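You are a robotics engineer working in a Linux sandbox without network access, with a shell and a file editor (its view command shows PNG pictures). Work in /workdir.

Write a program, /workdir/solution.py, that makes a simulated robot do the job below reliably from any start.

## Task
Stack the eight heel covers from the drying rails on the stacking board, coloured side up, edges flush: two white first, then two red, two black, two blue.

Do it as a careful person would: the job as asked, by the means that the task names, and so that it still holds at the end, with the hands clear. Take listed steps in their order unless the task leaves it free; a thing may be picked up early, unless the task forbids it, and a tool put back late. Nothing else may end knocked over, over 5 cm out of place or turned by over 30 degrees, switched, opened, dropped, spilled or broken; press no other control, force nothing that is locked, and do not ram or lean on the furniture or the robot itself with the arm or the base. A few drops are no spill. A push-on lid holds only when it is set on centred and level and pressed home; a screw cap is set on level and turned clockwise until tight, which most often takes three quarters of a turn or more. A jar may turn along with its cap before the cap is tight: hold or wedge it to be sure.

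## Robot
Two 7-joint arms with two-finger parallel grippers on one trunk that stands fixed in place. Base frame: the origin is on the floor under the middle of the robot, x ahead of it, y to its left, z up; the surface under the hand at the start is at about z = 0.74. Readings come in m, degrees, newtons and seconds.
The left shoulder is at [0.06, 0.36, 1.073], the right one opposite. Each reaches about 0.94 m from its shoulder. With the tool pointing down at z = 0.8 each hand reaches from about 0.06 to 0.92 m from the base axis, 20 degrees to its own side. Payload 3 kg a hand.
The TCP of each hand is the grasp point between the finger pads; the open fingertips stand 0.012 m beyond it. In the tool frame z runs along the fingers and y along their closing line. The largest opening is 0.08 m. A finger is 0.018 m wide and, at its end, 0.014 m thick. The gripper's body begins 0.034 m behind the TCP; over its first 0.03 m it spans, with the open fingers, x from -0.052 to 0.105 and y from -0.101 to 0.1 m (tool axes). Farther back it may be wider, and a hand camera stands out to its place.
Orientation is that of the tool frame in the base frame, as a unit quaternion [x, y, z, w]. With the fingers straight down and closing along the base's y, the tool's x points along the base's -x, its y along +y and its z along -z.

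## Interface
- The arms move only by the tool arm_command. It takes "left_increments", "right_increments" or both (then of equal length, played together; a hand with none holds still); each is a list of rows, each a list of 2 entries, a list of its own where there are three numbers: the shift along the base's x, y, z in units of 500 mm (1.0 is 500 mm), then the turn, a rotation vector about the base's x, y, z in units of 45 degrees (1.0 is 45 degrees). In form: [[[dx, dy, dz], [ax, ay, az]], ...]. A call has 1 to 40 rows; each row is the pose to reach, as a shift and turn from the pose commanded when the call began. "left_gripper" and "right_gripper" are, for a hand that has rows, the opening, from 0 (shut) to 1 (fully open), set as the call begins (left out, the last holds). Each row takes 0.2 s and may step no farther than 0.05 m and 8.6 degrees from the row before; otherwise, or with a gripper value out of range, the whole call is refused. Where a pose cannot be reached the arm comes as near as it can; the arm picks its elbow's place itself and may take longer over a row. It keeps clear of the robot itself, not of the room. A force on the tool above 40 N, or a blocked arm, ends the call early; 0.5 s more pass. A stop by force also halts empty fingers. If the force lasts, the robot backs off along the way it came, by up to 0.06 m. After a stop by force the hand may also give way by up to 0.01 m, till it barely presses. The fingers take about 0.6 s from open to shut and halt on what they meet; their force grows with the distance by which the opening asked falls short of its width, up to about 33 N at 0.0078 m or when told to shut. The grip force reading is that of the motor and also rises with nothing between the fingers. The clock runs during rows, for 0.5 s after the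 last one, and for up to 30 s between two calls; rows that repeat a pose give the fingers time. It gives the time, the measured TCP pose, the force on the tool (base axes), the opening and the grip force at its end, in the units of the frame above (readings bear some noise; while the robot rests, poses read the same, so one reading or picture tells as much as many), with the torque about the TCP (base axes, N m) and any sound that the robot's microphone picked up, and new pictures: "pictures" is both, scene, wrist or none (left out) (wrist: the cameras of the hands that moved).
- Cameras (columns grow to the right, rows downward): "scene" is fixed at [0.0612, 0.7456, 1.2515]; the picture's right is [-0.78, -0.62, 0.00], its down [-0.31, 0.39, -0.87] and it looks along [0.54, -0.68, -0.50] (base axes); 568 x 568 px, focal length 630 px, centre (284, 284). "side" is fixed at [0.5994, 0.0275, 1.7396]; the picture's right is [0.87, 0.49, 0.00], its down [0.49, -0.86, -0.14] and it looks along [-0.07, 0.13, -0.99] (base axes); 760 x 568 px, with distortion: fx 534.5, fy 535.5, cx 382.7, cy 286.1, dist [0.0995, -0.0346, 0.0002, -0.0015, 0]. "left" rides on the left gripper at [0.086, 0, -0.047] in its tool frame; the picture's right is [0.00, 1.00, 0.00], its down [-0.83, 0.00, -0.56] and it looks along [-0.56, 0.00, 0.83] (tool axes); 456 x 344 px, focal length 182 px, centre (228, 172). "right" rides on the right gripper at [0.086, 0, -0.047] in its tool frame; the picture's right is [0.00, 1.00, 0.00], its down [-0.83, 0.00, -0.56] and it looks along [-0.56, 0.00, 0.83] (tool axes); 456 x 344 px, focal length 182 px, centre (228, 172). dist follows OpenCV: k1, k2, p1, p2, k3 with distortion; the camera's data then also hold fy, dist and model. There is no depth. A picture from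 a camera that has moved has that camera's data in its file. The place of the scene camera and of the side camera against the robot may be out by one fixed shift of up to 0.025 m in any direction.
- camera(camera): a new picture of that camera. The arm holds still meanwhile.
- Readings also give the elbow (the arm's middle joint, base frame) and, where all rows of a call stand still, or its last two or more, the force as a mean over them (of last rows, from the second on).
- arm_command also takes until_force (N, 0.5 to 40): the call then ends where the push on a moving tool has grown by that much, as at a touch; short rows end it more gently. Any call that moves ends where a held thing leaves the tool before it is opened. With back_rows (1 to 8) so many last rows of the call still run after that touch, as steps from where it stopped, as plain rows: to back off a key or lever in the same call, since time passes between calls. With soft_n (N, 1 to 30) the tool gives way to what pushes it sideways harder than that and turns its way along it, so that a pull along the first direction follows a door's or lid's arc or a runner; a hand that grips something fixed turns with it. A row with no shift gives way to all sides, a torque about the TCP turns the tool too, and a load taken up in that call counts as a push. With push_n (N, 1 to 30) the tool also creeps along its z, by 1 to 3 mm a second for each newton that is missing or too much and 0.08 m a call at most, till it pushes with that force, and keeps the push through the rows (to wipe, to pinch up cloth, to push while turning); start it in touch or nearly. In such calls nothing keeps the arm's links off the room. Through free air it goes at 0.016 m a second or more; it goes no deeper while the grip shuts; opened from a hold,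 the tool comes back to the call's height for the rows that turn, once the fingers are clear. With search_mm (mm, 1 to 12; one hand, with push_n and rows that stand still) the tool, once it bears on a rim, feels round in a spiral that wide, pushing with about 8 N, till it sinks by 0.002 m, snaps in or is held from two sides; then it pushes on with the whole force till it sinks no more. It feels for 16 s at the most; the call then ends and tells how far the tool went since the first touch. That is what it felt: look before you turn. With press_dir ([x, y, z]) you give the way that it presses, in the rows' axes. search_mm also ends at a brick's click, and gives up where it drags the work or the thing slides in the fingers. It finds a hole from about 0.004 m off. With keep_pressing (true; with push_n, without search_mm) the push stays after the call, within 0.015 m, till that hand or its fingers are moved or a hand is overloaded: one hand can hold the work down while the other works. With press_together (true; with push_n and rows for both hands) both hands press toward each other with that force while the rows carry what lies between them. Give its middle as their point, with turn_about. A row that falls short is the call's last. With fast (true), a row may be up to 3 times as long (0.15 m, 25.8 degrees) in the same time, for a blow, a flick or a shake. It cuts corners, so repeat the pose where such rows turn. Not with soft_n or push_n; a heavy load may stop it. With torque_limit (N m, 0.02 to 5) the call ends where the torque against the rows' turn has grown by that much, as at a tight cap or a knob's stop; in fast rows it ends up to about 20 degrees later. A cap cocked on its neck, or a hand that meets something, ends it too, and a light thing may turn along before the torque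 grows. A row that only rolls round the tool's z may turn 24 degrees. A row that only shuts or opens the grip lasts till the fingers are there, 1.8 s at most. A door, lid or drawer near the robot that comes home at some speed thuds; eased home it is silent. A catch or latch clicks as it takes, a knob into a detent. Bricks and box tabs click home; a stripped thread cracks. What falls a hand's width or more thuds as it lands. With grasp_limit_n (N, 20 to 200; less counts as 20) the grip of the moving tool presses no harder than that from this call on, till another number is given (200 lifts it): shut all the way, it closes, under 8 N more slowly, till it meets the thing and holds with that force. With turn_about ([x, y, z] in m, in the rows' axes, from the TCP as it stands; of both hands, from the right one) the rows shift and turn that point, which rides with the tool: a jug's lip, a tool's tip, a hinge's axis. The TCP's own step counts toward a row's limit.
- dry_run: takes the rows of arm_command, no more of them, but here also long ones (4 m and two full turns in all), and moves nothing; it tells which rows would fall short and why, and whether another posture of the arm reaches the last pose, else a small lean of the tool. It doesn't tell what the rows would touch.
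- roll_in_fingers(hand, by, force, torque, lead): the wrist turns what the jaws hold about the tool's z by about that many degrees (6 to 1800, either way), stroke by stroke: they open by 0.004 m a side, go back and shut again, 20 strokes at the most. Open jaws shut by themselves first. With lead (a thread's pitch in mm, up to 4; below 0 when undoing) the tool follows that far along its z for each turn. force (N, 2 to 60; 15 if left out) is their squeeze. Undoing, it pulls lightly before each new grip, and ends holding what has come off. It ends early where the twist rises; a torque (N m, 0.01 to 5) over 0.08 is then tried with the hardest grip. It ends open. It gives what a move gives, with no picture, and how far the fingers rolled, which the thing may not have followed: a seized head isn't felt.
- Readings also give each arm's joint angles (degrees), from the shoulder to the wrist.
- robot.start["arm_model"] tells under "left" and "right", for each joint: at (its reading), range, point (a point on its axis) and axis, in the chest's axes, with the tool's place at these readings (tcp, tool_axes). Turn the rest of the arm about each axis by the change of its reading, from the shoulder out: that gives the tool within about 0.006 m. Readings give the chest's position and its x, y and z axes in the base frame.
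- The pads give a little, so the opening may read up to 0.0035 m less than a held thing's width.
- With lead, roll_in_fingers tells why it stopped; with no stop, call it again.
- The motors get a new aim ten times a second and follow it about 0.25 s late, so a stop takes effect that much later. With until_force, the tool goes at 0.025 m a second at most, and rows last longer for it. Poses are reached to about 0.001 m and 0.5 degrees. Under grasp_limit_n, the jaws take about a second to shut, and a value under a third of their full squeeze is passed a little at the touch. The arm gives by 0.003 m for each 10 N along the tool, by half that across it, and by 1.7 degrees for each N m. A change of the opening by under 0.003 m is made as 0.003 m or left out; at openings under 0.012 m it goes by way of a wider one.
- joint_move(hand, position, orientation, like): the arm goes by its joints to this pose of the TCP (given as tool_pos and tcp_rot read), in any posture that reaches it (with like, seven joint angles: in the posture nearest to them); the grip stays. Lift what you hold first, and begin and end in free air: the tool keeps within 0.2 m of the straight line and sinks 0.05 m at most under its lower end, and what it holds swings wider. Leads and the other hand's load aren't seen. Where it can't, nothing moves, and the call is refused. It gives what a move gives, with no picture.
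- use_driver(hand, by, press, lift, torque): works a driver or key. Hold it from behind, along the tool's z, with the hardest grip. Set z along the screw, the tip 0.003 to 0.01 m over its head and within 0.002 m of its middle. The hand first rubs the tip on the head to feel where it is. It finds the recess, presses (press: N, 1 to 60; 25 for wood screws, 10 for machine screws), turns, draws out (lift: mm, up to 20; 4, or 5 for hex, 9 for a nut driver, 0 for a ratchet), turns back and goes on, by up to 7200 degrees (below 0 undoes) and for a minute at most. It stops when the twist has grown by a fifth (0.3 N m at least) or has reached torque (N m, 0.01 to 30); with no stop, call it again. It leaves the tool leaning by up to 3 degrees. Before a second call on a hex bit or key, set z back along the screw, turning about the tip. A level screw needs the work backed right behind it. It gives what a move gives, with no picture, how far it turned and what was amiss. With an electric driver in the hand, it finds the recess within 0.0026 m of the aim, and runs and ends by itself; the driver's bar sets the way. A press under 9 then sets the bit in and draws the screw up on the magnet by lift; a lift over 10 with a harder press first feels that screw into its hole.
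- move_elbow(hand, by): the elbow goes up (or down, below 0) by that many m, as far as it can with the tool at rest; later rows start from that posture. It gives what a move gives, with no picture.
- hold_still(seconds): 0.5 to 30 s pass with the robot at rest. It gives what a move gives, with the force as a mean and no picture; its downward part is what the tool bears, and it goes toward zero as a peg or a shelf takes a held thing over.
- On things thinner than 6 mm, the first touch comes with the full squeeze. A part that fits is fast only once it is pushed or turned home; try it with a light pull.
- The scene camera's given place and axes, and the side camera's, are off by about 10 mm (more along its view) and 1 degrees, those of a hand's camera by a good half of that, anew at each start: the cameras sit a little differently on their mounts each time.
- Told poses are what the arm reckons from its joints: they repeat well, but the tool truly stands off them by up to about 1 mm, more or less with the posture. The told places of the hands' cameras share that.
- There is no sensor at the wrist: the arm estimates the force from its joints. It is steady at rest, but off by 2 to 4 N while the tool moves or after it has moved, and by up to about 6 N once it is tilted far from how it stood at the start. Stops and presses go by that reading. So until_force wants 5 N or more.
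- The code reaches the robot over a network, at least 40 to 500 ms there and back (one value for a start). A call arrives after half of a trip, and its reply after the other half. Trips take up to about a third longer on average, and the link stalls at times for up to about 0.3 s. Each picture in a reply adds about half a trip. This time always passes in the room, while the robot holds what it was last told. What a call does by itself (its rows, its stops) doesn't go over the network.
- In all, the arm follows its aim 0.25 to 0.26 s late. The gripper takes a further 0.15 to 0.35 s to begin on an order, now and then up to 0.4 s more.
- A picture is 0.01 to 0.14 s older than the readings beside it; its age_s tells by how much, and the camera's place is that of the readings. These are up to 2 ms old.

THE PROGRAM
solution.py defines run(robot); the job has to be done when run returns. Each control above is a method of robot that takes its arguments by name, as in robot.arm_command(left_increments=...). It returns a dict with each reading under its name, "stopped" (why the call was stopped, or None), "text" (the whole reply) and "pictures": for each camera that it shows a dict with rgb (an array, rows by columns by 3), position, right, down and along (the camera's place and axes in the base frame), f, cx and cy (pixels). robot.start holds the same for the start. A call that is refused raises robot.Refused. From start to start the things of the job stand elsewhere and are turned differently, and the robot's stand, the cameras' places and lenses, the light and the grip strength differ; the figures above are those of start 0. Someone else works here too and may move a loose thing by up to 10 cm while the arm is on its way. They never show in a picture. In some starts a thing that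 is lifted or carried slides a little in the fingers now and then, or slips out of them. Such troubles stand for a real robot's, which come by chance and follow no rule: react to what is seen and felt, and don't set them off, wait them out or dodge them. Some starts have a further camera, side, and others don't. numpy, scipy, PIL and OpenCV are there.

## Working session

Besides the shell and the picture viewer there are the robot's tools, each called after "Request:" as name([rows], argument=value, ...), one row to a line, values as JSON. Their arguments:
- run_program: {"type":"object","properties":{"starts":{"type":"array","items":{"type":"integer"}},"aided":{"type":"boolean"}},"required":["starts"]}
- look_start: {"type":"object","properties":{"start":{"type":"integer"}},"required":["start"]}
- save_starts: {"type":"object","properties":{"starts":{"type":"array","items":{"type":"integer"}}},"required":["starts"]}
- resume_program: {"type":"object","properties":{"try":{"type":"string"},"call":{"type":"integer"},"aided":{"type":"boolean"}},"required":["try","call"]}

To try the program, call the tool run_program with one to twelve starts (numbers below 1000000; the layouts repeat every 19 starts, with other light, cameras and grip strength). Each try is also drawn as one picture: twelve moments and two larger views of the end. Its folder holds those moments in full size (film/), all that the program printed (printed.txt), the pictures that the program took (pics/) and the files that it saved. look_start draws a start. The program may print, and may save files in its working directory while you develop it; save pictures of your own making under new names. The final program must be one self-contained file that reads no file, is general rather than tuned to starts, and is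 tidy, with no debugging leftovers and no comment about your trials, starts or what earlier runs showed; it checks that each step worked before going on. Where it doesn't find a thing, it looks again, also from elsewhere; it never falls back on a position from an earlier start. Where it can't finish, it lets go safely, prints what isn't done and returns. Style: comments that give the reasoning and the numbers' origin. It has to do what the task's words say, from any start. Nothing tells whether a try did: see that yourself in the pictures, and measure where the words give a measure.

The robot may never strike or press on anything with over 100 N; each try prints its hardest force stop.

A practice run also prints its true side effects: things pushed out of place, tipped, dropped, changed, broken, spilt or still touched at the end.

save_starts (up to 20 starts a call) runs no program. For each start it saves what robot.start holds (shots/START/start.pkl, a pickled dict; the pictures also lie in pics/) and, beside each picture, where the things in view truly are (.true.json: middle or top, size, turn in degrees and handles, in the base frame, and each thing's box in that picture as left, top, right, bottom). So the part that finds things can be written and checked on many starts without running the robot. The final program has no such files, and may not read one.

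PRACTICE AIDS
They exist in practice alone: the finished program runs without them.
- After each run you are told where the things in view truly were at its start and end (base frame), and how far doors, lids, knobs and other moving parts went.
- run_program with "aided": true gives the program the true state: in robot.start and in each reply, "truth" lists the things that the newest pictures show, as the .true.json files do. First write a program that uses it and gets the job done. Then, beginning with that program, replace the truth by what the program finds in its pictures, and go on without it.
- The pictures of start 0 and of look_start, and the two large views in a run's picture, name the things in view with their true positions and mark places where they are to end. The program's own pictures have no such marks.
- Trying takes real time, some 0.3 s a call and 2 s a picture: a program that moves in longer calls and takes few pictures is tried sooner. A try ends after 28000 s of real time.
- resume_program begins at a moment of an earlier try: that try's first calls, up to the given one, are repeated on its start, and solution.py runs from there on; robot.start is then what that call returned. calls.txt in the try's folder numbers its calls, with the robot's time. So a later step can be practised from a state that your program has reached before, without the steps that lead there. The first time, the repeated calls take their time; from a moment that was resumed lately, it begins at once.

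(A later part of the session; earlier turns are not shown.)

Request:
run_program(starts=[95000,95001,95004,95008,95014,95015,95016,95018,95006,95009,95010,95012])

```text
start 95000: the program ran to its end; ended at 586 s after 192 calls; force stops 1, the hardest at 40 N; side effects: none; picture: runs/028_start95000/film.png
truly, at the start (base frame, m): heel cover middle [0.545, 0.394, 0.77], its own corners [[0.514, 0.417, 0.771], [0.488, 0.371, 0.77], [0.602, 0.371, 0.77], [0.576, 0.417, 0.771]], 100% lying open; heel cover middle [0.545, -0.058, 0.77], its own corners [[0.514, -0.035, 0.771], [0.488, -0.081, 0.77], [0.602, -0.081, 0.77], [0.576, -0.035, 0.771]], 100% lying open; heel cover middle [0.545, 0.472, 0.77], its own corners [[0.514, 0.495, 0.771], [0.488, 0.449, 0.77], [0.602, 0.449, 0.77], [0.576, 0.495, 0.771]], 100% lying open; heel cover middle [0.545, -0.214, 0.77], its own corners [[0.514, -0.191, 0.771], [0.488, -0.237, 0.77], [0.602, -0.237, 0.77], [0.576, -0.191, 0.771]], 100% lying open; heel cover middle [0.545, 0.238, 0.77], its own corners [[0.514, 0.261, 0.771], [0.488, 0.215, 0.77], [0.602, 0.215, 0.77], [0.576, 0.261, 0.771]], 100% lying open; heel cover middle [0.545, -0.136, 0.77], its own corners [[0.514, -0.113, 0.771], [0.488, -0.159, 0.77], [0.602, -0.159, 0.77], [0.576, -0.113, 0.771]], 100% lying open; heel cover middle [0.545, 0.316, 0.77], its own corners [[0.514, 0.339, 0.771], [0.488, 0.293, 0.77], [0.602, 0.293, 0.77], [0.576, 0.339, 0.771]], 100% lying open; heel cover middle [0.545, -0.292, 0.77], its own corners [[0.514, -0.269, 0.771], [0.488, -0.315, 0.77], [0.602, -0.315, 0.77], [0.576, -0.269, 0.771]], 100% lying open; stacking board middle [0.527, 0.102, 0.747], turned 84.0 degrees
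truly, at the end (base frame, m): heel cover middle [0.528, 0.105, 0.757], its own corners [[0.556, 0.079, 0.757], [0.588, 0.121, 0.757], [0.474, 0.134, 0.756], [0.495, 0.086, 0.757]], 100% lying open; heel cover middle [0.528, 0.105, 0.756], its own corners [[0.557, 0.08, 0.756], [0.587, 0.123, 0.756], [0.473, 0.133, 0.756], [0.495, 0.086, 0.756]], 100% lying open; heel cover middle [0.528, 0.105, 0.758], its own corners [[0.556, 0.079, 0.758], [0.587, 0.122, 0.757], [0.473, 0.133, 0.757], [0.495, 0.085, 0.758]], 100% lying open; heel cover middle [0.527, 0.104, 0.759], its own corners [[0.556, 0.079, 0.759], [0.586, 0.121, 0.758], [0.473, 0.133, 0.758], [0.494, 0.085, 0.759]], 100% lying open; heel cover middle [0.528, 0.105, 0.761], its own corners [[0.556, 0.079, 0.761], [0.587, 0.121, 0.76], [0.473, 0.134, 0.76], [0.495, 0.086, 0.761]], 100% lying open; heel cover middle [0.527, 0.105, 0.76], its own corners [[0.556, 0.079, 0.76], [0.586, 0.122, 0.759], [0.472, 0.133, 0.759], [0.494, 0.085, 0.76]], 100% lying open; heel cover middle [0.527, 0.105, 0.762], its own corners [[0.556, 0.079, 0.762], [0.587, 0.122, 0.762], [0.473, 0.134, 0.762], [0.494, 0.086, 0.762]], 100% lying open; heel cover middle [0.528, 0.105, 0.763], its own corners [[0.557, 0.079, 0.763], [0.588, 0.122, 0.763], [0.474, 0.134, 0.763], [0.495, 0.086, 0.763]], 100% lying open; stacking board middle [0.527, 0.102, 0.747], turned 84.0 degrees
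All eight covers are stacked.

start 95001: the program ran to its end; ended at 384 s after 140 calls; force stops 0; side effects: none; picture: runs/028_start95001/film.png
truly, at the start (base frame, m): heel cover middle [0.495, 0.344, 0.77], its own corners [[0.464, 0.367, 0.771], [0.438, 0.321, 0.77], [0.552, 0.321, 0.77], [0.526, 0.367, 0.771]], 100% lying open; heel cover middle [0.495, -0.108, 0.77], its own corners [[0.464, -0.085, 0.771], [0.438, -0.131, 0.77], [0.552, -0.131, 0.77], [0.526, -0.085, 0.771]], 100% lying open; heel cover middle [0.495, 0.422, 0.77], its own corners [[0.464, 0.445, 0.771], [0.438, 0.399, 0.77], [0.552, 0.399, 0.77], [0.526, 0.445, 0.771]], 100% lying open; heel cover middle [0.495, -0.264, 0.77], its own corners [[0.464, -0.241, 0.771], [0.438, -0.287, 0.77], [0.552, -0.287, 0.77], [0.526, -0.241, 0.771]], 100% lying open; heel cover middle [0.495, 0.188, 0.77], its own corners [[0.464, 0.211, 0.771], [0.438, 0.165, 0.77], [0.552, 0.165, 0.77], [0.526, 0.211, 0.771]], 100% lying open; heel cover middle [0.495, -0.186, 0.77], its own corners [[0.464, -0.163, 0.771], [0.438, -0.209, 0.77], [0.552, -0.209, 0.77], [0.526, -0.163, 0.771]], 100% lying open; heel cover middle [0.495, 0.266, 0.77], its own corners [[0.464, 0.289, 0.771], [0.438, 0.243, 0.77], [0.552, 0.243, 0.77], [0.526, 0.289, 0.771]], 100% lying open; heel cover middle [0.495, -0.342, 0.77], its own corners [[0.464, -0.319, 0.771], [0.438, -0.365, 0.77], [0.552, -0.365, 0.77], [0.526, -0.319, 0.771]], 100% lying open; stacking board middle [0.541, 0.048, 0.747], turned -68.0 degrees
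truly, at the end (base frame, m): heel cover middle [0.572, 0.04, 0.757], its own corners [[0.535, 0.05, 0.756], [0.527, -0.002, 0.756], [0.634, 0.04, 0.756], [0.593, 0.073, 0.756]], 100% lying open; heel cover middle [0.572, 0.04, 0.756], its own corners [[0.535, 0.05, 0.756], [0.527, -0.002, 0.756], [0.634, 0.039, 0.756], [0.593, 0.072, 0.756]], 100% lying open; heel cover middle [0.572, 0.04, 0.758], its own corners [[0.535, 0.05, 0.757], [0.528, -0.002, 0.757], [0.634, 0.04, 0.757], [0.593, 0.073, 0.757]], 100% lying open; heel cover middle [0.572, 0.04, 0.759], its own corners [[0.535, 0.05, 0.758], [0.528, -0.002, 0.758], [0.634, 0.04, 0.758], [0.593, 0.073, 0.758]], 100% lying open; heel cover middle [0.572, 0.041, 0.761], its own corners [[0.535, 0.05, 0.761], [0.528, -0.002, 0.761], [0.634, 0.041, 0.761], [0.593, 0.073, 0.761]], 100% lying open; heel cover middle [0.572, 0.039, 0.76], its own corners [[0.535, 0.049, 0.76], [0.528, -0.003, 0.759], [0.634, 0.039, 0.76], [0.592, 0.072, 0.76]], 100% lying open; heel cover middle [0.573, 0.04, 0.762], its own corners [[0.536, 0.05, 0.762], [0.528, -0.002, 0.762], [0.635, 0.041, 0.762], [0.593, 0.073, 0.762]], 100% lying open; heel cover middle [0.572, 0.041, 0.763], its own corners [[0.535, 0.05, 0.763], [0.528, -0.002, 0.763], [0.634, 0.041, 0.763], [0.593, 0.073, 0.763]], 100% lying open; stacking board middle [0.571, 0.043, 0.747], turned -68.0 degrees
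All eight covers are stacked.

start 95004: the program ran to its end; ended at 561 s after 192 calls; force stops 0; side effects: none; picture: runs/028_start95004/film.png
truly, at the start (base frame, m): heel cover middle [0.545, 0.395, 0.77], its own corners [[0.514, 0.417, 0.771], [0.488, 0.372, 0.77], [0.602, 0.372, 0.77], [0.576, 0.417, 0.771]], 100% lying open; heel cover middle [0.545, -0.057, 0.77], its own corners [[0.514, -0.035, 0.771], [0.488, -0.08, 0.77], [0.602, -0.08, 0.77], [0.576, -0.035, 0.771]], 100% lying open; heel cover middle [0.545, 0.473, 0.77], its own corners [[0.514, 0.495, 0.771], [0.488, 0.449, 0.77], [0.602, 0.45, 0.77], [0.576, 0.495, 0.771]], 100% lying open; heel cover middle [0.545, -0.213, 0.77], its own corners [[0.514, -0.191, 0.771], [0.488, -0.237, 0.77], [0.602, -0.236, 0.77], [0.576, -0.191, 0.771]], 100% lying open; heel cover middle [0.545, 0.239, 0.77], its own corners [[0.514, 0.261, 0.771], [0.488, 0.215, 0.77], [0.602, 0.216, 0.77], [0.576, 0.261, 0.771]], 100% lying open; heel cover middle [0.545, -0.135, 0.77], its own corners [[0.514, -0.113, 0.771], [0.488, -0.159, 0.77], [0.602, -0.158, 0.77], [0.576, -0.113, 0.771]], 100% lying open; heel cover middle [0.545, 0.317, 0.77], its own corners [[0.514, 0.339, 0.771], [0.488, 0.293, 0.77], [0.602, 0.294, 0.77], [0.576, 0.339, 0.771]], 100% lying open; heel cover middle [0.545, -0.291, 0.77], its own corners [[0.514, -0.269, 0.771], [0.488, -0.314, 0.77], [0.602, -0.314, 0.77], [0.576, -0.269, 0.771]], 100% lying open; stacking board middle [0.595, 0.106, 0.747], turned 130.0 degrees; silver trim plate middle [0.365, 0.84, 0.744], turned -112.0 degrees
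truly, at the end (base frame, m): heel cover middle [0.594, 0.108, 0.757], its own corners [[0.633, 0.11, 0.756], [0.624, 0.162, 0.756], [0.536, 0.09, 0.756], [0.585, 0.071, 0.757]], 100% lying open; heel cover middle [0.594, 0.108, 0.756], its own corners [[0.633, 0.11, 0.756], [0.624, 0.162, 0.756], [0.536, 0.089, 0.756], [0.585, 0.071, 0.756]], 100% lying open; heel cover middle [0.594, 0.108, 0.758], its own corners [[0.633, 0.11, 0.757], [0.624, 0.162, 0.757], [0.535, 0.09, 0.757], [0.584, 0.071, 0.758]], 100% lying open; heel cover middle [0.595, 0.108, 0.759], its own corners [[0.633, 0.111, 0.758], [0.624, 0.163, 0.758], [0.536, 0.09, 0.759], [0.585, 0.071, 0.759]], 100% lying open; heel cover middle [0.595, 0.109, 0.761], its own corners [[0.633, 0.111, 0.761], [0.624, 0.163, 0.76], [0.536, 0.09, 0.761], [0.585, 0.071, 0.761]], 100% lying open; heel cover middle [0.595, 0.108, 0.76], its own corners [[0.633, 0.111, 0.76], [0.624, 0.162, 0.759], [0.536, 0.089, 0.76], [0.585, 0.071, 0.76]], 100% lying open; heel cover middle [0.594, 0.108, 0.762], its own corners [[0.633, 0.111, 0.762], [0.624, 0.162, 0.762], [0.536, 0.089, 0.762], [0.585, 0.071, 0.762]], 100% lying open; heel cover middle [0.595, 0.108, 0.763], its own corners [[0.633, 0.11, 0.763], [0.624, 0.162, 0.763], [0.536, 0.089, 0.763], [0.585, 0.071, 0.763]], 100% lying open; stacking board middle [0.595, 0.106, 0.747], turned 130.0 degrees
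All eight covers are stacked.

start 95008: the program ran to its end; ended at 367 s after 127 calls; force stops 0; side effects: none; picture: runs/028_start95008/film.png
truly, at the start (base frame, m): heel cover middle [0.545, 0.294, 0.77], its own corners [[0.514, 0.317, 0.771], [0.488, 0.271, 0.77], [0.602, 0.271, 0.77], [0.576, 0.317, 0.771]], 100% lying open; heel cover middle [0.545, -0.158, 0.77], its own corners [[0.514, -0.135, 0.771], [0.488, -0.181, 0.77], [0.602, -0.181, 0.77], [0.576, -0.135, 0.771]], 100% lying open; heel cover middle [0.545, 0.372, 0.77], its own corners [[0.514, 0.395, 0.771], [0.488, 0.349, 0.77], [0.602, 0.349, 0.77], [0.576, 0.395, 0.771]], 100% lying open; heel cover middle [0.545, -0.314, 0.77], its own corners [[0.514, -0.291, 0.771], [0.488, -0.337, 0.77], [0.602, -0.337, 0.77], [0.576, -0.291, 0.771]], 100% lying open; heel cover middle [0.545, 0.138, 0.77], its own corners [[0.514, 0.161, 0.771], [0.488, 0.115, 0.77], [0.602, 0.115, 0.77], [0.576, 0.161, 0.771]], 100% lying open; heel cover middle [0.545, -0.236, 0.77], its own corners [[0.514, -0.213, 0.771], [0.488, -0.259, 0.77], [0.602, -0.259, 0.77], [0.576, -0.213, 0.771]], 100% lying open; heel cover middle [0.545, 0.216, 0.77], its own corners [[0.514, 0.239, 0.771], [0.488, 0.193, 0.77], [0.602, 0.193, 0.77], [0.576, 0.239, 0.771]], 100% lying open; heel cover middle [0.545, -0.392, 0.77], its own corners [[0.514, -0.369, 0.771], [0.488, -0.415, 0.77], [0.602, -0.415, 0.77], [0.576, -0.369, 0.771]], 100% lying open; stacking board middle [0.429, -0.007, 0.747], turned -38.0 degrees
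truly, at the end (base frame, m): heel cover middle [0.432, -0.007, 0.757], its own corners [[0.395, -0.017, 0.756], [0.414, -0.066, 0.756], [0.485, 0.024, 0.756], [0.433, 0.031, 0.756]], 100% lying open; heel cover middle [0.431, -0.007, 0.756], its own corners [[0.394, -0.018, 0.756], [0.414, -0.066, 0.756], [0.485, 0.024, 0.756], [0.433, 0.031, 0.756]], 100% lying open; heel cover middle [0.43, -0.007, 0.758], its own corners [[0.394, -0.018, 0.757], [0.413, -0.067, 0.757], [0.484, 0.023, 0.757], [0.432, 0.031, 0.757]], 100% lying open; heel cover middle [0.431, -0.008, 0.759], its own corners [[0.394, -0.018, 0.758], [0.414, -0.067, 0.758], [0.485, 0.023, 0.758], [0.433, 0.03, 0.759]], 100% lying open; heel cover middle [0.431, -0.008, 0.761], its own corners [[0.394, -0.018, 0.761], [0.413, -0.067, 0.76], [0.485, 0.022, 0.761], [0.433, 0.03, 0.761]], 100% lying open; heel cover middle [0.43, -0.008, 0.76], its own corners [[0.394, -0.018, 0.759], [0.413, -0.067, 0.759], [0.484, 0.023, 0.759], [0.432, 0.031, 0.76]], 100% lying open; heel cover middle [0.431, -0.007, 0.762], its own corners [[0.394, -0.017, 0.762], [0.413, -0.066, 0.762], [0.485, 0.023, 0.762], [0.433, 0.031, 0.762]], 100% lying open; heel cover middle [0.43, -0.009, 0.763], its own corners [[0.394, -0.019, 0.763], [0.413, -0.068, 0.763], [0.484, 0.022, 0.763], [0.432, 0.03, 0.763]], 100% lying open; stacking board middle [0.429, -0.007, 0.747], turned -38.0 degrees
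All eight covers are stacked.

start 95014: the program ran to its end; ended at 355 s after 127 calls; force stops 0; side effects: none; picture: runs/028_start95014/film.png
truly, at the start (base frame, m): heel cover middle [0.595, 0.294, 0.77], its own corners [[0.564, 0.317, 0.771], [0.538, 0.271, 0.77], [0.652, 0.271, 0.77], [0.626, 0.317, 0.771]], 100% lying open; heel cover middle [0.595, -0.158, 0.77], its own corners [[0.564, -0.135, 0.771], [0.538, -0.181, 0.77], [0.652, -0.181, 0.77], [0.626, -0.135, 0.771]], 100% lying open; heel cover middle [0.595, 0.372, 0.77], its own corners [[0.564, 0.395, 0.771], [0.538, 0.349, 0.77], [0.652, 0.349, 0.77], [0.626, 0.395, 0.771]], 100% lying open; heel cover middle [0.595, -0.314, 0.77], its own corners [[0.564, -0.291, 0.771], [0.538, -0.337, 0.77], [0.652, -0.337, 0.77], [0.626, -0.291, 0.771]], 100% lying open; heel cover middle [0.595, 0.138, 0.77], its own corners [[0.564, 0.161, 0.771], [0.538, 0.115, 0.77], [0.652, 0.115, 0.77], [0.626, 0.161, 0.771]], 100% lying open; heel cover middle [0.595, -0.236, 0.77], its own corners [[0.564, -0.213, 0.771], [0.538, -0.259, 0.77], [0.652, -0.259, 0.77], [0.626, -0.213, 0.771]], 100% lying open; heel cover middle [0.595, 0.216, 0.77], its own corners [[0.564, 0.239, 0.771], [0.538, 0.193, 0.77], [0.652, 0.193, 0.77], [0.626, 0.239, 0.771]], 100% lying open; heel cover middle [0.595, -0.392, 0.77], its own corners [[0.564, -0.369, 0.771], [0.538, -0.415, 0.77], [0.652, -0.415, 0.77], [0.626, -0.369, 0.771]], 100% lying open; stacking board middle [0.51, -0.05, 0.747], turned -65.0 degrees
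truly, at the end (base frame, m): heel cover middle [0.511, -0.052, 0.757], its own corners [[0.474, -0.044, 0.756], [0.468, -0.096, 0.756], [0.573, -0.049, 0.756], [0.53, -0.019, 0.756]], 100% lying open; heel cover middle [0.512, -0.052, 0.756], its own corners [[0.474, -0.044, 0.756], [0.469, -0.097, 0.756], [0.573, -0.05, 0.756], [0.531, -0.019, 0.756]], 100% lying open; heel cover middle [0.511, -0.052, 0.758], its own corners [[0.474, -0.044, 0.757], [0.468, -0.097, 0.757], [0.573, -0.05, 0.757], [0.53, -0.019, 0.757]], 100% lying open; heel cover middle [0.512, -0.053, 0.759], its own corners [[0.475, -0.045, 0.758], [0.469, -0.097, 0.758], [0.574, -0.051, 0.758], [0.531, -0.02, 0.758]], 100% lying open; heel cover middle [0.511, -0.052, 0.761], its own corners [[0.474, -0.044, 0.761], [0.468, -0.096, 0.761], [0.573, -0.05, 0.761], [0.531, -0.019, 0.761]], 100% lying open; heel cover middle [0.512, -0.052, 0.76], its own corners [[0.474, -0.044, 0.76], [0.469, -0.097, 0.759], [0.574, -0.05, 0.759], [0.531, -0.019, 0.759]], 100% lying open; heel cover middle [0.512, -0.052, 0.762], its own corners [[0.475, -0.044, 0.762], [0.469, -0.096, 0.762], [0.574, -0.049, 0.762], [0.531, -0.018, 0.762]], 100% lying open; heel cover middle [0.511, -0.052, 0.763], its own corners [[0.474, -0.044, 0.763], [0.468, -0.097, 0.763], [0.573, -0.05, 0.763], [0.531, -0.019, 0.763]], 100% lying open; stacking board middle [0.51, -0.05, 0.747], turned -65.0 degrees; silver trim plate middle [0.415, 0.74, 0.744], turned -112.0 degrees; white block heel middle [0.35, 0.81, 0.762], turned -98.0 degrees; white block heel middle [0.265, 0.81, 0.762], turned -65.0 degrees
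All eight covers are stacked.

start 95015: the program ran to its end; ended at 371 s after 127 calls; force stops 0; side effects: none; picture: runs/028_start95015/film.png
truly, at the start (base frame, m): heel cover middle [0.595, 0.294, 0.77], its own corners [[0.564, 0.317, 0.771], [0.538, 0.271, 0.77], [0.652, 0.271, 0.77], [0.626, 0.317, 0.771]], 100% lying open; heel cover middle [0.595, -0.158, 0.77], its own corners [[0.564, -0.135, 0.771], [0.538, -0.181, 0.77], [0.652, -0.181, 0.77], [0.626, -0.135, 0.771]], 100% lying open; heel cover middle [0.595, 0.372, 0.77], its own corners [[0.564, 0.395, 0.771], [0.538, 0.349, 0.77], [0.652, 0.349, 0.77], [0.626, 0.395, 0.771]], 100% lying open; heel cover middle [0.595, -0.314, 0.77], its own corners [[0.564, -0.291, 0.771], [0.538, -0.337, 0.77], [0.652, -0.337, 0.77], [0.626, -0.291, 0.771]], 100% lying open; heel cover middle [0.595, 0.138, 0.77], its own corners [[0.564, 0.161, 0.771], [0.538, 0.115, 0.77], [0.652, 0.115, 0.77], [0.626, 0.161, 0.771]], 100% lying open; heel cover middle [0.595, -0.236, 0.77], its own corners [[0.564, -0.213, 0.771], [0.538, -0.259, 0.77], [0.652, -0.259, 0.77], [0.626, -0.213, 0.771]], 100% lying open; heel cover middle [0.595, 0.216, 0.77], its own corners [[0.564, 0.239, 0.771], [0.538, 0.193, 0.77], [0.652, 0.193, 0.77], [0.626, 0.239, 0.771]], 100% lying open; heel cover middle [0.595, -0.392, 0.77], its own corners [[0.564, -0.369, 0.771], [0.538, -0.415, 0.77], [0.652, -0.415, 0.77], [0.626, -0.369, 0.771]], 100% lying open; stacking board middle [0.631, -0.004, 0.747], turned -106.0 degrees
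truly, at the end (base frame, m): heel cover middle [0.63, -0.006, 0.757], its own corners [[0.606, 0.024, 0.756], [0.569, -0.013, 0.757], [0.679, -0.044, 0.756], [0.666, 0.007, 0.756]], 100% lying open; heel cover middle [0.63, -0.008, 0.756], its own corners [[0.606, 0.022, 0.756], [0.569, -0.014, 0.756], [0.679, -0.046, 0.756], [0.666, 0.005, 0.756]], 100% lying open; heel cover middle [0.631, -0.008, 0.758], its own corners [[0.607, 0.022, 0.757], [0.57, -0.014, 0.757], [0.68, -0.045, 0.757], [0.667, 0.006, 0.757]], 100% lying open; heel cover middle [0.631, -0.008, 0.759], its own corners [[0.608, 0.023, 0.758], [0.57, -0.014, 0.758], [0.68, -0.046, 0.758], [0.667, 0.005, 0.758]], 100% lying open; heel cover middle [0.63, -0.007, 0.761], its own corners [[0.607, 0.023, 0.761], [0.569, -0.013, 0.761], [0.679, -0.045, 0.761], [0.666, 0.006, 0.761]], 100% lying open; heel cover middle [0.63, -0.007, 0.76], its own corners [[0.607, 0.023, 0.759], [0.569, -0.014, 0.759], [0.679, -0.045, 0.76], [0.666, 0.006, 0.759]], 100% lying open; heel cover middle [0.63, -0.007, 0.762], its own corners [[0.606, 0.023, 0.762], [0.569, -0.014, 0.762], [0.679, -0.044, 0.762], [0.666, 0.007, 0.762]], 100% lying open; heel cover middle [0.63, -0.007, 0.763], its own corners [[0.606, 0.023, 0.763], [0.569, -0.014, 0.763], [0.679, -0.045, 0.763], [0.666, 0.006, 0.763]], 100% lying open; stacking board middle [0.631, -0.004, 0.747], turned -106.0 degrees; silver trim plate middle [0.415, 0.74, 0.744], turned -112.0 degrees; white block heel middle [0.35, 0.81, 0.762], turned -98.0 degrees; white block heel middle [0.265, 0.81, 0.762], turned -65.0 degrees
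All eight covers are stacked.

start 95016: the program ran to its end; ended at 599 s after 192 calls; force stops 0; side effects: none; picture: runs/028_start95016/film.png
truly, at the start (base frame, m): heel cover middle [0.695, 0.294, 0.77], its own corners [[0.664, 0.317, 0.771], [0.638, 0.271, 0.77], [0.752, 0.271, 0.77], [0.726, 0.317, 0.771]], 100% lying open; heel cover middle [0.695, -0.158, 0.77], its own corners [[0.664, -0.135, 0.771], [0.638, -0.181, 0.77], [0.752, -0.181, 0.77], [0.726, -0.135, 0.771]], 100% lying open; heel cover middle [0.695, 0.372, 0.77], its own corners [[0.664, 0.395, 0.771], [0.638, 0.349, 0.77], [0.752, 0.349, 0.77], [0.726, 0.395, 0.771]], 100% lying open; heel cover middle [0.695, -0.314, 0.77], its own corners [[0.664, -0.291, 0.771], [0.638, -0.337, 0.77], [0.752, -0.337, 0.77], [0.726, -0.291, 0.771]], 100% lying open; heel cover middle [0.695, 0.138, 0.77], its own corners [[0.664, 0.161, 0.771], [0.638, 0.115, 0.77], [0.752, 0.115, 0.77], [0.726, 0.161, 0.771]], 100% lying open; heel cover middle [0.695, -0.236, 0.77], its own corners [[0.664, -0.213, 0.771], [0.638, -0.259, 0.77], [0.752, -0.259, 0.77], [0.726, -0.213, 0.771]], 100% lying open; heel cover middle [0.695, 0.216, 0.77], its own corners [[0.664, 0.239, 0.771], [0.638, 0.193, 0.77], [0.752, 0.193, 0.77], [0.726, 0.239, 0.771]], 100% lying open; heel cover middle [0.695, -0.392, 0.77], its own corners [[0.664, -0.369, 0.771], [0.638, -0.415, 0.77], [0.752, -0.415, 0.77], [0.726, -0.369, 0.771]], 100% lying open; stacking board middle [0.622, 0.002, 0.747], turned 73.0 degrees
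truly, at the end (base frame, m): heel cover middle [0.624, 0.004, 0.757], its own corners [[0.647, -0.026, 0.757], [0.685, 0.01, 0.757], [0.576, 0.043, 0.756], [0.588, -0.008, 0.757]], 100% lying open; heel cover middle [0.624, 0.004, 0.756], its own corners [[0.647, -0.026, 0.756], [0.685, 0.01, 0.756], [0.576, 0.043, 0.756], [0.588, -0.008, 0.756]], 100% lying open; heel cover middle [0.622, 0.005, 0.758], its own corners [[0.645, -0.026, 0.758], [0.684, 0.01, 0.757], [0.574, 0.044, 0.757], [0.586, -0.008, 0.758]], 100% lying open; heel cover middle [0.623, 0.004, 0.759], its own corners [[0.647, -0.027, 0.758], [0.685, 0.009, 0.758], [0.575, 0.043, 0.759], [0.587, -0.009, 0.759]], 100% lying open; heel cover middle [0.623, 0.005, 0.761], its own corners [[0.646, -0.026, 0.761], [0.684, 0.01, 0.761], [0.575, 0.043, 0.761], [0.586, -0.008, 0.761]], 100% lying open; heel cover middle [0.623, 0.004, 0.76], its own corners [[0.646, -0.026, 0.76], [0.684, 0.01, 0.759], [0.574, 0.042, 0.76], [0.587, -0.009, 0.76]], 100% lying open; heel cover middle [0.622, 0.005, 0.762], its own corners [[0.645, -0.026, 0.762], [0.684, 0.01, 0.762], [0.574, 0.043, 0.762], [0.586, -0.008, 0.762]], 100% lying open; heel cover middle [0.623, 0.004, 0.763], its own corners [[0.646, -0.026, 0.763], [0.684, 0.01, 0.763], [0.574, 0.042, 0.763], [0.587, -0.009, 0.763]], 100% lying open; stacking board middle [0.622, 0.002, 0.747], turned 73.0 degrees; silver trim plate middle [0.515, 0.74, 0.744], turned -112.0 degrees
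All eight covers are stacked.

start 95018: the program ran to its end; ended at 334 s after 128 calls; force stops 0; side effects: none; picture: runs/028_start95018/film.png
truly, at the start (base frame, m): heel cover middle [0.645, 0.294, 0.77], its own corners [[0.614, 0.317, 0.771], [0.588, 0.271, 0.77], [0.702, 0.271, 0.77], [0.676, 0.317, 0.771]], 100% lying open; heel cover middle [0.645, -0.158, 0.77], its own corners [[0.614, -0.135, 0.771], [0.588, -0.181, 0.77], [0.702, -0.181, 0.77], [0.676, -0.135, 0.771]], 100% lying open; heel cover middle [0.645, 0.372, 0.77], its own corners [[0.614, 0.395, 0.771], [0.588, 0.349, 0.77], [0.702, 0.349, 0.77], [0.676, 0.395, 0.771]], 100% lying open; heel cover middle [0.645, -0.314, 0.77], its own corners [[0.614, -0.291, 0.771], [0.588, -0.337, 0.77], [0.702, -0.337, 0.77], [0.676, -0.291, 0.771]], 100% lying open; heel cover middle [0.645, 0.138, 0.77], its own corners [[0.614, 0.161, 0.771], [0.588, 0.115, 0.77], [0.702, 0.115, 0.77], [0.676, 0.161, 0.771]], 100% lying open; heel cover middle [0.645, -0.236, 0.77], its own corners [[0.614, -0.213, 0.771], [0.588, -0.259, 0.77], [0.702, -0.259, 0.77], [0.676, -0.213, 0.771]], 100% lying open; heel cover middle [0.645, 0.216, 0.77], its own corners [[0.614, 0.239, 0.771], [0.588, 0.193, 0.77], [0.702, 0.193, 0.77], [0.676, 0.239, 0.771]], 100% lying open; heel cover middle [0.645, -0.392, 0.77], its own corners [[0.614, -0.369, 0.771], [0.588, -0.415, 0.77], [0.702, -0.415, 0.77], [0.676, -0.369, 0.771]], 100% lying open; stacking board middle [0.56, -0.042, 0.747], turned -90.0 degrees
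truly, at the end (base frame, m): heel cover middle [0.561, -0.045, 0.757], its own corners [[0.53, -0.022, 0.756], [0.503, -0.068, 0.756], [0.618, -0.069, 0.757], [0.592, -0.024, 0.756]], 100% lying open; heel cover middle [0.56, -0.046, 0.756], its own corners [[0.529, -0.023, 0.756], [0.503, -0.069, 0.756], [0.617, -0.069, 0.756], [0.591, -0.024, 0.756]], 100% lying open; heel cover middle [0.561, -0.045, 0.758], its own corners [[0.53, -0.023, 0.757], [0.504, -0.068, 0.757], [0.618, -0.068, 0.758], [0.592, -0.023, 0.757]], 100% lying open; heel cover middle [0.559, -0.046, 0.759], its own corners [[0.529, -0.023, 0.758], [0.502, -0.068, 0.758], [0.616, -0.069, 0.758], [0.59, -0.024, 0.758]], 100% lying open; heel cover middle [0.56, -0.045, 0.761], its own corners [[0.529, -0.023, 0.761], [0.502, -0.068, 0.761], [0.617, -0.069, 0.761], [0.591, -0.023, 0.761]], 100% lying open; heel cover middle [0.56, -0.046, 0.76], its own corners [[0.529, -0.023, 0.76], [0.502, -0.068, 0.759], [0.617, -0.069, 0.759], [0.591, -0.023, 0.76]], 100% lying open; heel cover middle [0.561, -0.046, 0.762], its own corners [[0.53, -0.023, 0.762], [0.503, -0.068, 0.762], [0.618, -0.069, 0.762], [0.592, -0.023, 0.762]], 100% lying open; heel cover middle [0.56, -0.046, 0.763], its own corners [[0.529, -0.024, 0.763], [0.503, -0.069, 0.763], [0.617, -0.069, 0.763], [0.591, -0.024, 0.763]], 100% lying open; stacking board middle [0.56, -0.042, 0.747], turned -90.0 degrees; silver trim plate middle [0.465, 0.74, 0.744], turned -112.0 degrees; white block heel middle [0.4, 0.81, 0.762], turned -98.0 degrees; white block heel middle [0.315, 0.81, 0.762], turned -65.0 degrees
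All eight covers are stacked.

start 95006: the program ran to its end; ended at 588 s after 204 calls; force stops 0; side effects: none; picture: runs/028_start95006/film.png
truly, at the start (base frame, m): heel cover middle [0.645, 0.395, 0.77], its own corners [[0.614, 0.417, 0.771], [0.588, 0.372, 0.77], [0.702, 0.372, 0.77], [0.676, 0.417, 0.771]], 100% lying open; heel cover middle [0.645, -0.057, 0.77], its own corners [[0.614, -0.035, 0.771], [0.588, -0.08, 0.77], [0.702, -0.08, 0.77], [0.676, -0.035, 0.771]], 100% lying open; heel cover middle [0.645, 0.473, 0.77], its own corners [[0.614, 0.495, 0.771], [0.588, 0.45, 0.77], [0.702, 0.45, 0.77], [0.676, 0.495, 0.771]], 100% lying open; heel cover middle [0.645, -0.213, 0.77], its own corners [[0.614, -0.191, 0.771], [0.588, -0.236, 0.77], [0.702, -0.236, 0.77], [0.676, -0.191, 0.771]], 100% lying open; heel cover middle [0.645, 0.239, 0.77], its own corners [[0.614, 0.261, 0.771], [0.588, 0.216, 0.77], [0.702, 0.216, 0.77], [0.676, 0.261, 0.771]], 100% lying open; heel cover middle [0.645, -0.135, 0.77], its own corners [[0.614, -0.113, 0.771], [0.588, -0.158, 0.77], [0.702, -0.158, 0.77], [0.676, -0.113, 0.771]], 100% lying open; heel cover middle [0.645, 0.317, 0.77], its own corners [[0.614, 0.339, 0.771], [0.588, 0.294, 0.77], [0.702, 0.294, 0.77], [0.676, 0.339, 0.771]], 100% lying open; heel cover middle [0.645, -0.291, 0.77], its own corners [[0.614, -0.269, 0.771], [0.588, -0.314, 0.77], [0.702, -0.314, 0.77], [0.676, -0.269, 0.771]], 100% lying open; stacking board middle [0.674, 0.062, 0.747], turned 78.0 degrees
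truly, at the end (base frame, m): heel cover middle [0.675, 0.065, 0.757], its own corners [[0.701, 0.037, 0.757], [0.736, 0.076, 0.756], [0.624, 0.1, 0.756], [0.64, 0.05, 0.757]], 100% lying open; heel cover middle [0.675, 0.065, 0.756], its own corners [[0.701, 0.037, 0.756], [0.736, 0.077, 0.756], [0.623, 0.098, 0.756], [0.641, 0.049, 0.756]], 100% lying open; heel cover middle [0.675, 0.065, 0.758], its own corners [[0.7, 0.037, 0.758], [0.735, 0.076, 0.757], [0.623, 0.099, 0.757], [0.64, 0.049, 0.758]], 100% lying open; heel cover middle [0.675, 0.066, 0.759], its own corners [[0.701, 0.038, 0.759], [0.735, 0.078, 0.758], [0.623, 0.099, 0.758], [0.64, 0.05, 0.759]], 100% lying open; heel cover middle [0.675, 0.065, 0.761], its own corners [[0.701, 0.037, 0.761], [0.736, 0.076, 0.761], [0.624, 0.099, 0.761], [0.64, 0.049, 0.761]], 100% lying open; heel cover middle [0.676, 0.065, 0.76], its own corners [[0.702, 0.037, 0.76], [0.736, 0.077, 0.759], [0.624, 0.099, 0.76], [0.641, 0.049, 0.76]], 100% lying open; heel cover middle [0.676, 0.065, 0.762], its own corners [[0.701, 0.037, 0.762], [0.736, 0.076, 0.762], [0.624, 0.099, 0.762], [0.641, 0.049, 0.762]], 100% lying open; heel cover middle [0.677, 0.065, 0.763], its own corners [[0.703, 0.037, 0.763], [0.737, 0.077, 0.763], [0.625, 0.098, 0.763], [0.642, 0.049, 0.763]], 100% lying open; stacking board middle [0.675, 0.062, 0.747], turned 78.0 degrees; silver trim plate middle [0.465, 0.84, 0.744], turned -112.0 degrees
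All eight covers are stacked.

start 95009: the program ran to its end; ended at 593 s after 192 calls; force stops 0; side effects: none; picture: runs/028_start95009/film.png
truly, at the start (base frame, m): heel cover middle [0.495, 0.294, 0.77], its own corners [[0.464, 0.317, 0.771], [0.438, 0.271, 0.77], [0.552, 0.271, 0.77], [0.526, 0.317, 0.771]], 100% lying open; heel cover middle [0.495, -0.158, 0.77], its own corners [[0.464, -0.135, 0.771], [0.438, -0.181, 0.77], [0.552, -0.181, 0.77], [0.526, -0.135, 0.771]], 100% lying open; heel cover middle [0.495, 0.372, 0.77], its own corners [[0.464, 0.395, 0.771], [0.438, 0.349, 0.77], [0.552, 0.349, 0.77], [0.526, 0.395, 0.771]], 100% lying open; heel cover middle [0.495, -0.314, 0.77], its own corners [[0.464, -0.291, 0.771], [0.438, -0.337, 0.77], [0.552, -0.337, 0.77], [0.526, -0.291, 0.771]], 100% lying open; heel cover middle [0.495, 0.138, 0.77], its own corners [[0.464, 0.161, 0.771], [0.438, 0.115, 0.77], [0.552, 0.115, 0.77], [0.526, 0.161, 0.771]], 100% lying open; heel cover middle [0.495, -0.236, 0.77], its own corners [[0.464, -0.213, 0.771], [0.438, -0.259, 0.77], [0.552, -0.259, 0.77], [0.526, -0.213, 0.771]], 100% lying open; heel cover middle [0.495, 0.216, 0.77], its own corners [[0.464, 0.239, 0.771], [0.438, 0.193, 0.77], [0.552, 0.193, 0.77], [0.526, 0.239, 0.771]], 100% lying open; heel cover middle [0.495, -0.392, 0.77], its own corners [[0.464, -0.369, 0.771], [0.438, -0.415, 0.77], [0.552, -0.415, 0.77], [0.526, -0.369, 0.771]], 100% lying open; stacking board middle [0.541, -0.029, 0.747], turned 96.0 degrees
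truly, at the end (base frame, m): heel cover middle [0.541, -0.025, 0.757], its own corners [[0.574, -0.044, 0.756], [0.596, 0.004, 0.756], [0.482, -0.007, 0.756], [0.512, -0.05, 0.757]], 100% lying open; heel cover middle [0.541, -0.025, 0.756], its own corners [[0.574, -0.044, 0.756], [0.595, 0.004, 0.756], [0.481, -0.008, 0.756], [0.513, -0.051, 0.756]], 100% lying open; heel cover middle [0.541, -0.025, 0.758], its own corners [[0.574, -0.044, 0.757], [0.596, 0.004, 0.757], [0.482, -0.008, 0.758], [0.513, -0.051, 0.758]], 100% lying open; heel cover middle [0.54, -0.025, 0.759], its own corners [[0.574, -0.044, 0.759], [0.595, 0.005, 0.758], [0.481, -0.009, 0.758], [0.512, -0.051, 0.759]], 100% lying open; heel cover middle [0.54, -0.026, 0.761], its own corners [[0.573, -0.045, 0.761], [0.595, 0.003, 0.761], [0.481, -0.009, 0.76], [0.512, -0.051, 0.761]], 100% lying open; heel cover middle [0.541, -0.025, 0.76], its own corners [[0.574, -0.044, 0.76], [0.595, 0.004, 0.759], [0.482, -0.009, 0.76], [0.513, -0.051, 0.76]], 100% lying open; heel cover middle [0.541, -0.025, 0.762], its own corners [[0.574, -0.044, 0.762], [0.596, 0.003, 0.762], [0.482, -0.007, 0.762], [0.512, -0.05, 0.762]], 100% lying open; heel cover middle [0.54, -0.026, 0.763], its own corners [[0.573, -0.045, 0.763], [0.595, 0.003, 0.763], [0.481, -0.009, 0.763], [0.512, -0.052, 0.763]], 100% lying open; stacking board middle [0.541, -0.029, 0.747], turned 96.0 degrees; silver trim plate middle [0.315, 0.74, 0.744], turned -112.0 degrees; white block heel middle [0.25, 0.81, 0.762], turned -98.0 degrees
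All eight covers are stacked.

start 95010: the program ran to its end; ended at 596 s after 201 calls; force stops 0; side effects: none; picture: runs/028_start95010/film.png
truly, at the start (base frame, m): heel cover middle [0.645, 0.345, 0.77], its own corners [[0.614, 0.367, 0.771], [0.588, 0.322, 0.77], [0.702, 0.322, 0.77], [0.676, 0.367, 0.771]], 100% lying open; heel cover middle [0.645, -0.107, 0.77], its own corners [[0.614, -0.085, 0.771], [0.588, -0.13, 0.77], [0.702, -0.13, 0.77], [0.676, -0.085, 0.771]], 100% lying open; heel cover middle [0.645, 0.423, 0.77], its own corners [[0.614, 0.445, 0.771], [0.588, 0.4, 0.77], [0.702, 0.4, 0.77], [0.676, 0.445, 0.771]], 100% lying open; heel cover middle [0.645, -0.263, 0.77], its own corners [[0.614, -0.241, 0.771], [0.588, -0.286, 0.77], [0.702, -0.286, 0.77], [0.676, -0.241, 0.771]], 100% lying open; heel cover middle [0.645, 0.189, 0.77], its own corners [[0.614, 0.211, 0.771], [0.588, 0.166, 0.77], [0.702, 0.166, 0.77], [0.676, 0.211, 0.771]], 100% lying open; heel cover middle [0.645, -0.185, 0.77], its own corners [[0.614, -0.163, 0.771], [0.588, -0.208, 0.77], [0.702, -0.208, 0.77], [0.676, -0.163, 0.771]], 100% lying open; heel cover middle [0.645, 0.267, 0.77], its own corners [[0.614, 0.289, 0.771], [0.588, 0.244, 0.77], [0.702, 0.244, 0.77], [0.676, 0.289, 0.771]], 100% lying open; heel cover middle [0.645, -0.341, 0.77], its own corners [[0.614, -0.319, 0.771], [0.588, -0.364, 0.77], [0.702, -0.364, 0.77], [0.676, -0.319, 0.771]], 100% lying open; stacking board middle [0.579, 0.055, 0.747], turned 41.0 degrees
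truly, at the end (base frame, m): heel cover middle [0.581, 0.057, 0.757], its own corners [[0.584, 0.019, 0.757], [0.635, 0.028, 0.757], [0.561, 0.115, 0.757], [0.543, 0.065, 0.757]], 100% lying open; heel cover middle [0.582, 0.056, 0.756], its own corners [[0.585, 0.018, 0.756], [0.637, 0.028, 0.756], [0.561, 0.114, 0.756], [0.544, 0.064, 0.756]], 100% lying open; heel cover middle [0.581, 0.057, 0.758], its own corners [[0.585, 0.019, 0.758], [0.637, 0.029, 0.757], [0.561, 0.115, 0.758], [0.544, 0.066, 0.757]], 100% lying open; heel cover middle [0.58, 0.055, 0.759], its own corners [[0.584, 0.017, 0.759], [0.635, 0.028, 0.759], [0.56, 0.113, 0.759], [0.543, 0.064, 0.758]], 100% lying open; heel cover middle [0.58, 0.056, 0.761], its own corners [[0.584, 0.018, 0.761], [0.635, 0.029, 0.761], [0.559, 0.115, 0.761], [0.543, 0.065, 0.76]], 100% lying open; heel cover middle [0.581, 0.055, 0.76], its own corners [[0.585, 0.017, 0.76], [0.636, 0.028, 0.76], [0.56, 0.113, 0.76], [0.544, 0.063, 0.759]], 100% lying open; heel cover middle [0.581, 0.056, 0.762], its own corners [[0.584, 0.018, 0.762], [0.636, 0.028, 0.762], [0.561, 0.115, 0.762], [0.543, 0.065, 0.762]], 100% lying open; heel cover middle [0.581, 0.056, 0.763], its own corners [[0.585, 0.018, 0.763], [0.637, 0.028, 0.763], [0.561, 0.114, 0.763], [0.544, 0.064, 0.763]], 100% lying open; stacking board middle [0.579, 0.055, 0.747], turned 41.0 degrees; silver trim plate middle [0.465, 0.79, 0.744], turned -112.0 degrees
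All eight covers are stacked.

start 95012: the program ran to its end; ended at 574 s after 194 calls; force stops 0; side effects: none; picture: runs/028_start95012/film.png
truly, at the start (base frame, m): heel cover middle [0.695, 0.394, 0.77], its own corners [[0.664, 0.417, 0.771], [0.638, 0.371, 0.77], [0.752, 0.371, 0.77], [0.726, 0.417, 0.771]], 100% lying open; heel cover middle [0.695, -0.058, 0.77], its own corners [[0.664, -0.035, 0.771], [0.638, -0.081, 0.77], [0.752, -0.081, 0.77], [0.726, -0.035, 0.771]], 100% lying open; heel cover middle [0.695, 0.472, 0.77], its own corners [[0.664, 0.495, 0.771], [0.638, 0.449, 0.77], [0.752, 0.449, 0.77], [0.726, 0.495, 0.771]], 100% lying open; heel cover middle [0.695, -0.214, 0.77], its own corners [[0.664, -0.191, 0.771], [0.638, -0.237, 0.77], [0.752, -0.237, 0.77], [0.726, -0.191, 0.771]], 100% lying open; heel cover middle [0.695, 0.238, 0.77], its own corners [[0.664, 0.261, 0.771], [0.638, 0.215, 0.77], [0.752, 0.215, 0.77], [0.726, 0.261, 0.771]], 100% lying open; heel cover middle [0.695, -0.136, 0.77], its own corners [[0.664, -0.113, 0.771], [0.638, -0.159, 0.77], [0.752, -0.159, 0.77], [0.726, -0.113, 0.771]], 100% lying open; heel cover middle [0.695, 0.316, 0.77], its own corners [[0.664, 0.339, 0.771], [0.638, 0.293, 0.77], [0.752, 0.293, 0.77], [0.726, 0.339, 0.771]], 100% lying open; heel cover middle [0.695, -0.292, 0.77], its own corners [[0.664, -0.269, 0.771], [0.638, -0.315, 0.77], [0.752, -0.315, 0.77], [0.726, -0.269, 0.771]], 100% lying open; stacking board middle [0.597, 0.081, 0.747], turned 43.0 degrees
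truly, at the end (base frame, m): heel cover middle [0.598, 0.083, 0.757], its own corners [[0.602, 0.046, 0.756], [0.653, 0.057, 0.757], [0.576, 0.141, 0.757], [0.56, 0.091, 0.757]], 100% lying open; heel cover middle [0.598, 0.083, 0.756], its own corners [[0.603, 0.045, 0.756], [0.654, 0.057, 0.756], [0.576, 0.14, 0.756], [0.561, 0.09, 0.756]], 100% lying open; heel cover middle [0.597, 0.083, 0.758], its own corners [[0.602, 0.045, 0.757], [0.653, 0.057, 0.757], [0.575, 0.141, 0.758], [0.56, 0.09, 0.758]], 100% lying open; heel cover middle [0.599, 0.082, 0.759], its own corners [[0.604, 0.044, 0.758], [0.655, 0.056, 0.758], [0.577, 0.14, 0.759], [0.562, 0.089, 0.759]], 100% lying open; heel cover middle [0.599, 0.083, 0.761], its own corners [[0.603, 0.045, 0.761], [0.655, 0.057, 0.761], [0.576, 0.141, 0.761], [0.561, 0.09, 0.761]], 100% lying open; heel cover middle [0.598, 0.082, 0.76], its own corners [[0.603, 0.044, 0.759], [0.654, 0.056, 0.759], [0.575, 0.139, 0.76], [0.56, 0.089, 0.76]], 100% lying open; heel cover middle [0.598, 0.083, 0.762], its own corners [[0.603, 0.045, 0.762], [0.655, 0.057, 0.762], [0.576, 0.14, 0.762], [0.561, 0.09, 0.762]], 100% lying open; heel cover middle [0.598, 0.082, 0.763], its own corners [[0.603, 0.044, 0.763], [0.654, 0.056, 0.763], [0.576, 0.14, 0.763], [0.561, 0.09, 0.763]], 100% lying open; stacking board middle [0.597, 0.081, 0.747], turned 43.0 degrees
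All eight covers are stacked.
```

```bash
cd /workdir && cmp main.py solution.py && cmp solution.py runs/028_start95001/solution.py && echo same; sed -n 1,3p runs/028_start95000/calls.txt | cut -c1-260; echo; grep -n -i "limit" runs/028_start95000/calls.txt | cut -c1-260; echo; grep -il "thud" runs/028_*/calls.txt; ls runs/028_start95001/pics | grep png | tr '\n' ' '
```

```text
same
1 5.3 s arm_command
2 7.1 s arm_command
3 12.2 s arm_command


000_left.png 000_right.png 000_scene.png 000_side.png 004_left.png 006_left.png 007_left.png 013_left.png 014_left.png 016_left.png 018_left.png 021_left.png 022_left.png 028_left.png 029_left.png 031_left.png 033_left.png 034_left.png 037_left.png 040_right.png 042_right.png 043_right.png 049_right.png 050_right.png 052_right.png 053_right.png 055_right.png 058_right.png 059_right.png 061_right.png 064_right.png 067_right.png 069_right.png 070_right.png 071_right.png 076_right.png 080_left.png 083_left.png 084_left.png 086_left.png 087_left.png 091_left.png 093_left.png 097_left.png 098_left.png 099_left.png 101_left.png 105_left.png 109_right.png 112_right.png 113_right.png 115_right.png 116_right.png 120_right.png 122_right.png 126_right.png 127_right.png 128_right.png 129_right.png 134_right.png 137_left.png 141_left.png 142_left.png 143_left.png 144_left.png 149_left.png 150_left.png 153_left.png 154_left.png 155_left.png 156_left.png 161_left.png 163_right.png 166_right.png 168_right.png 169_right.png 170_right.png 174_right.png 
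```

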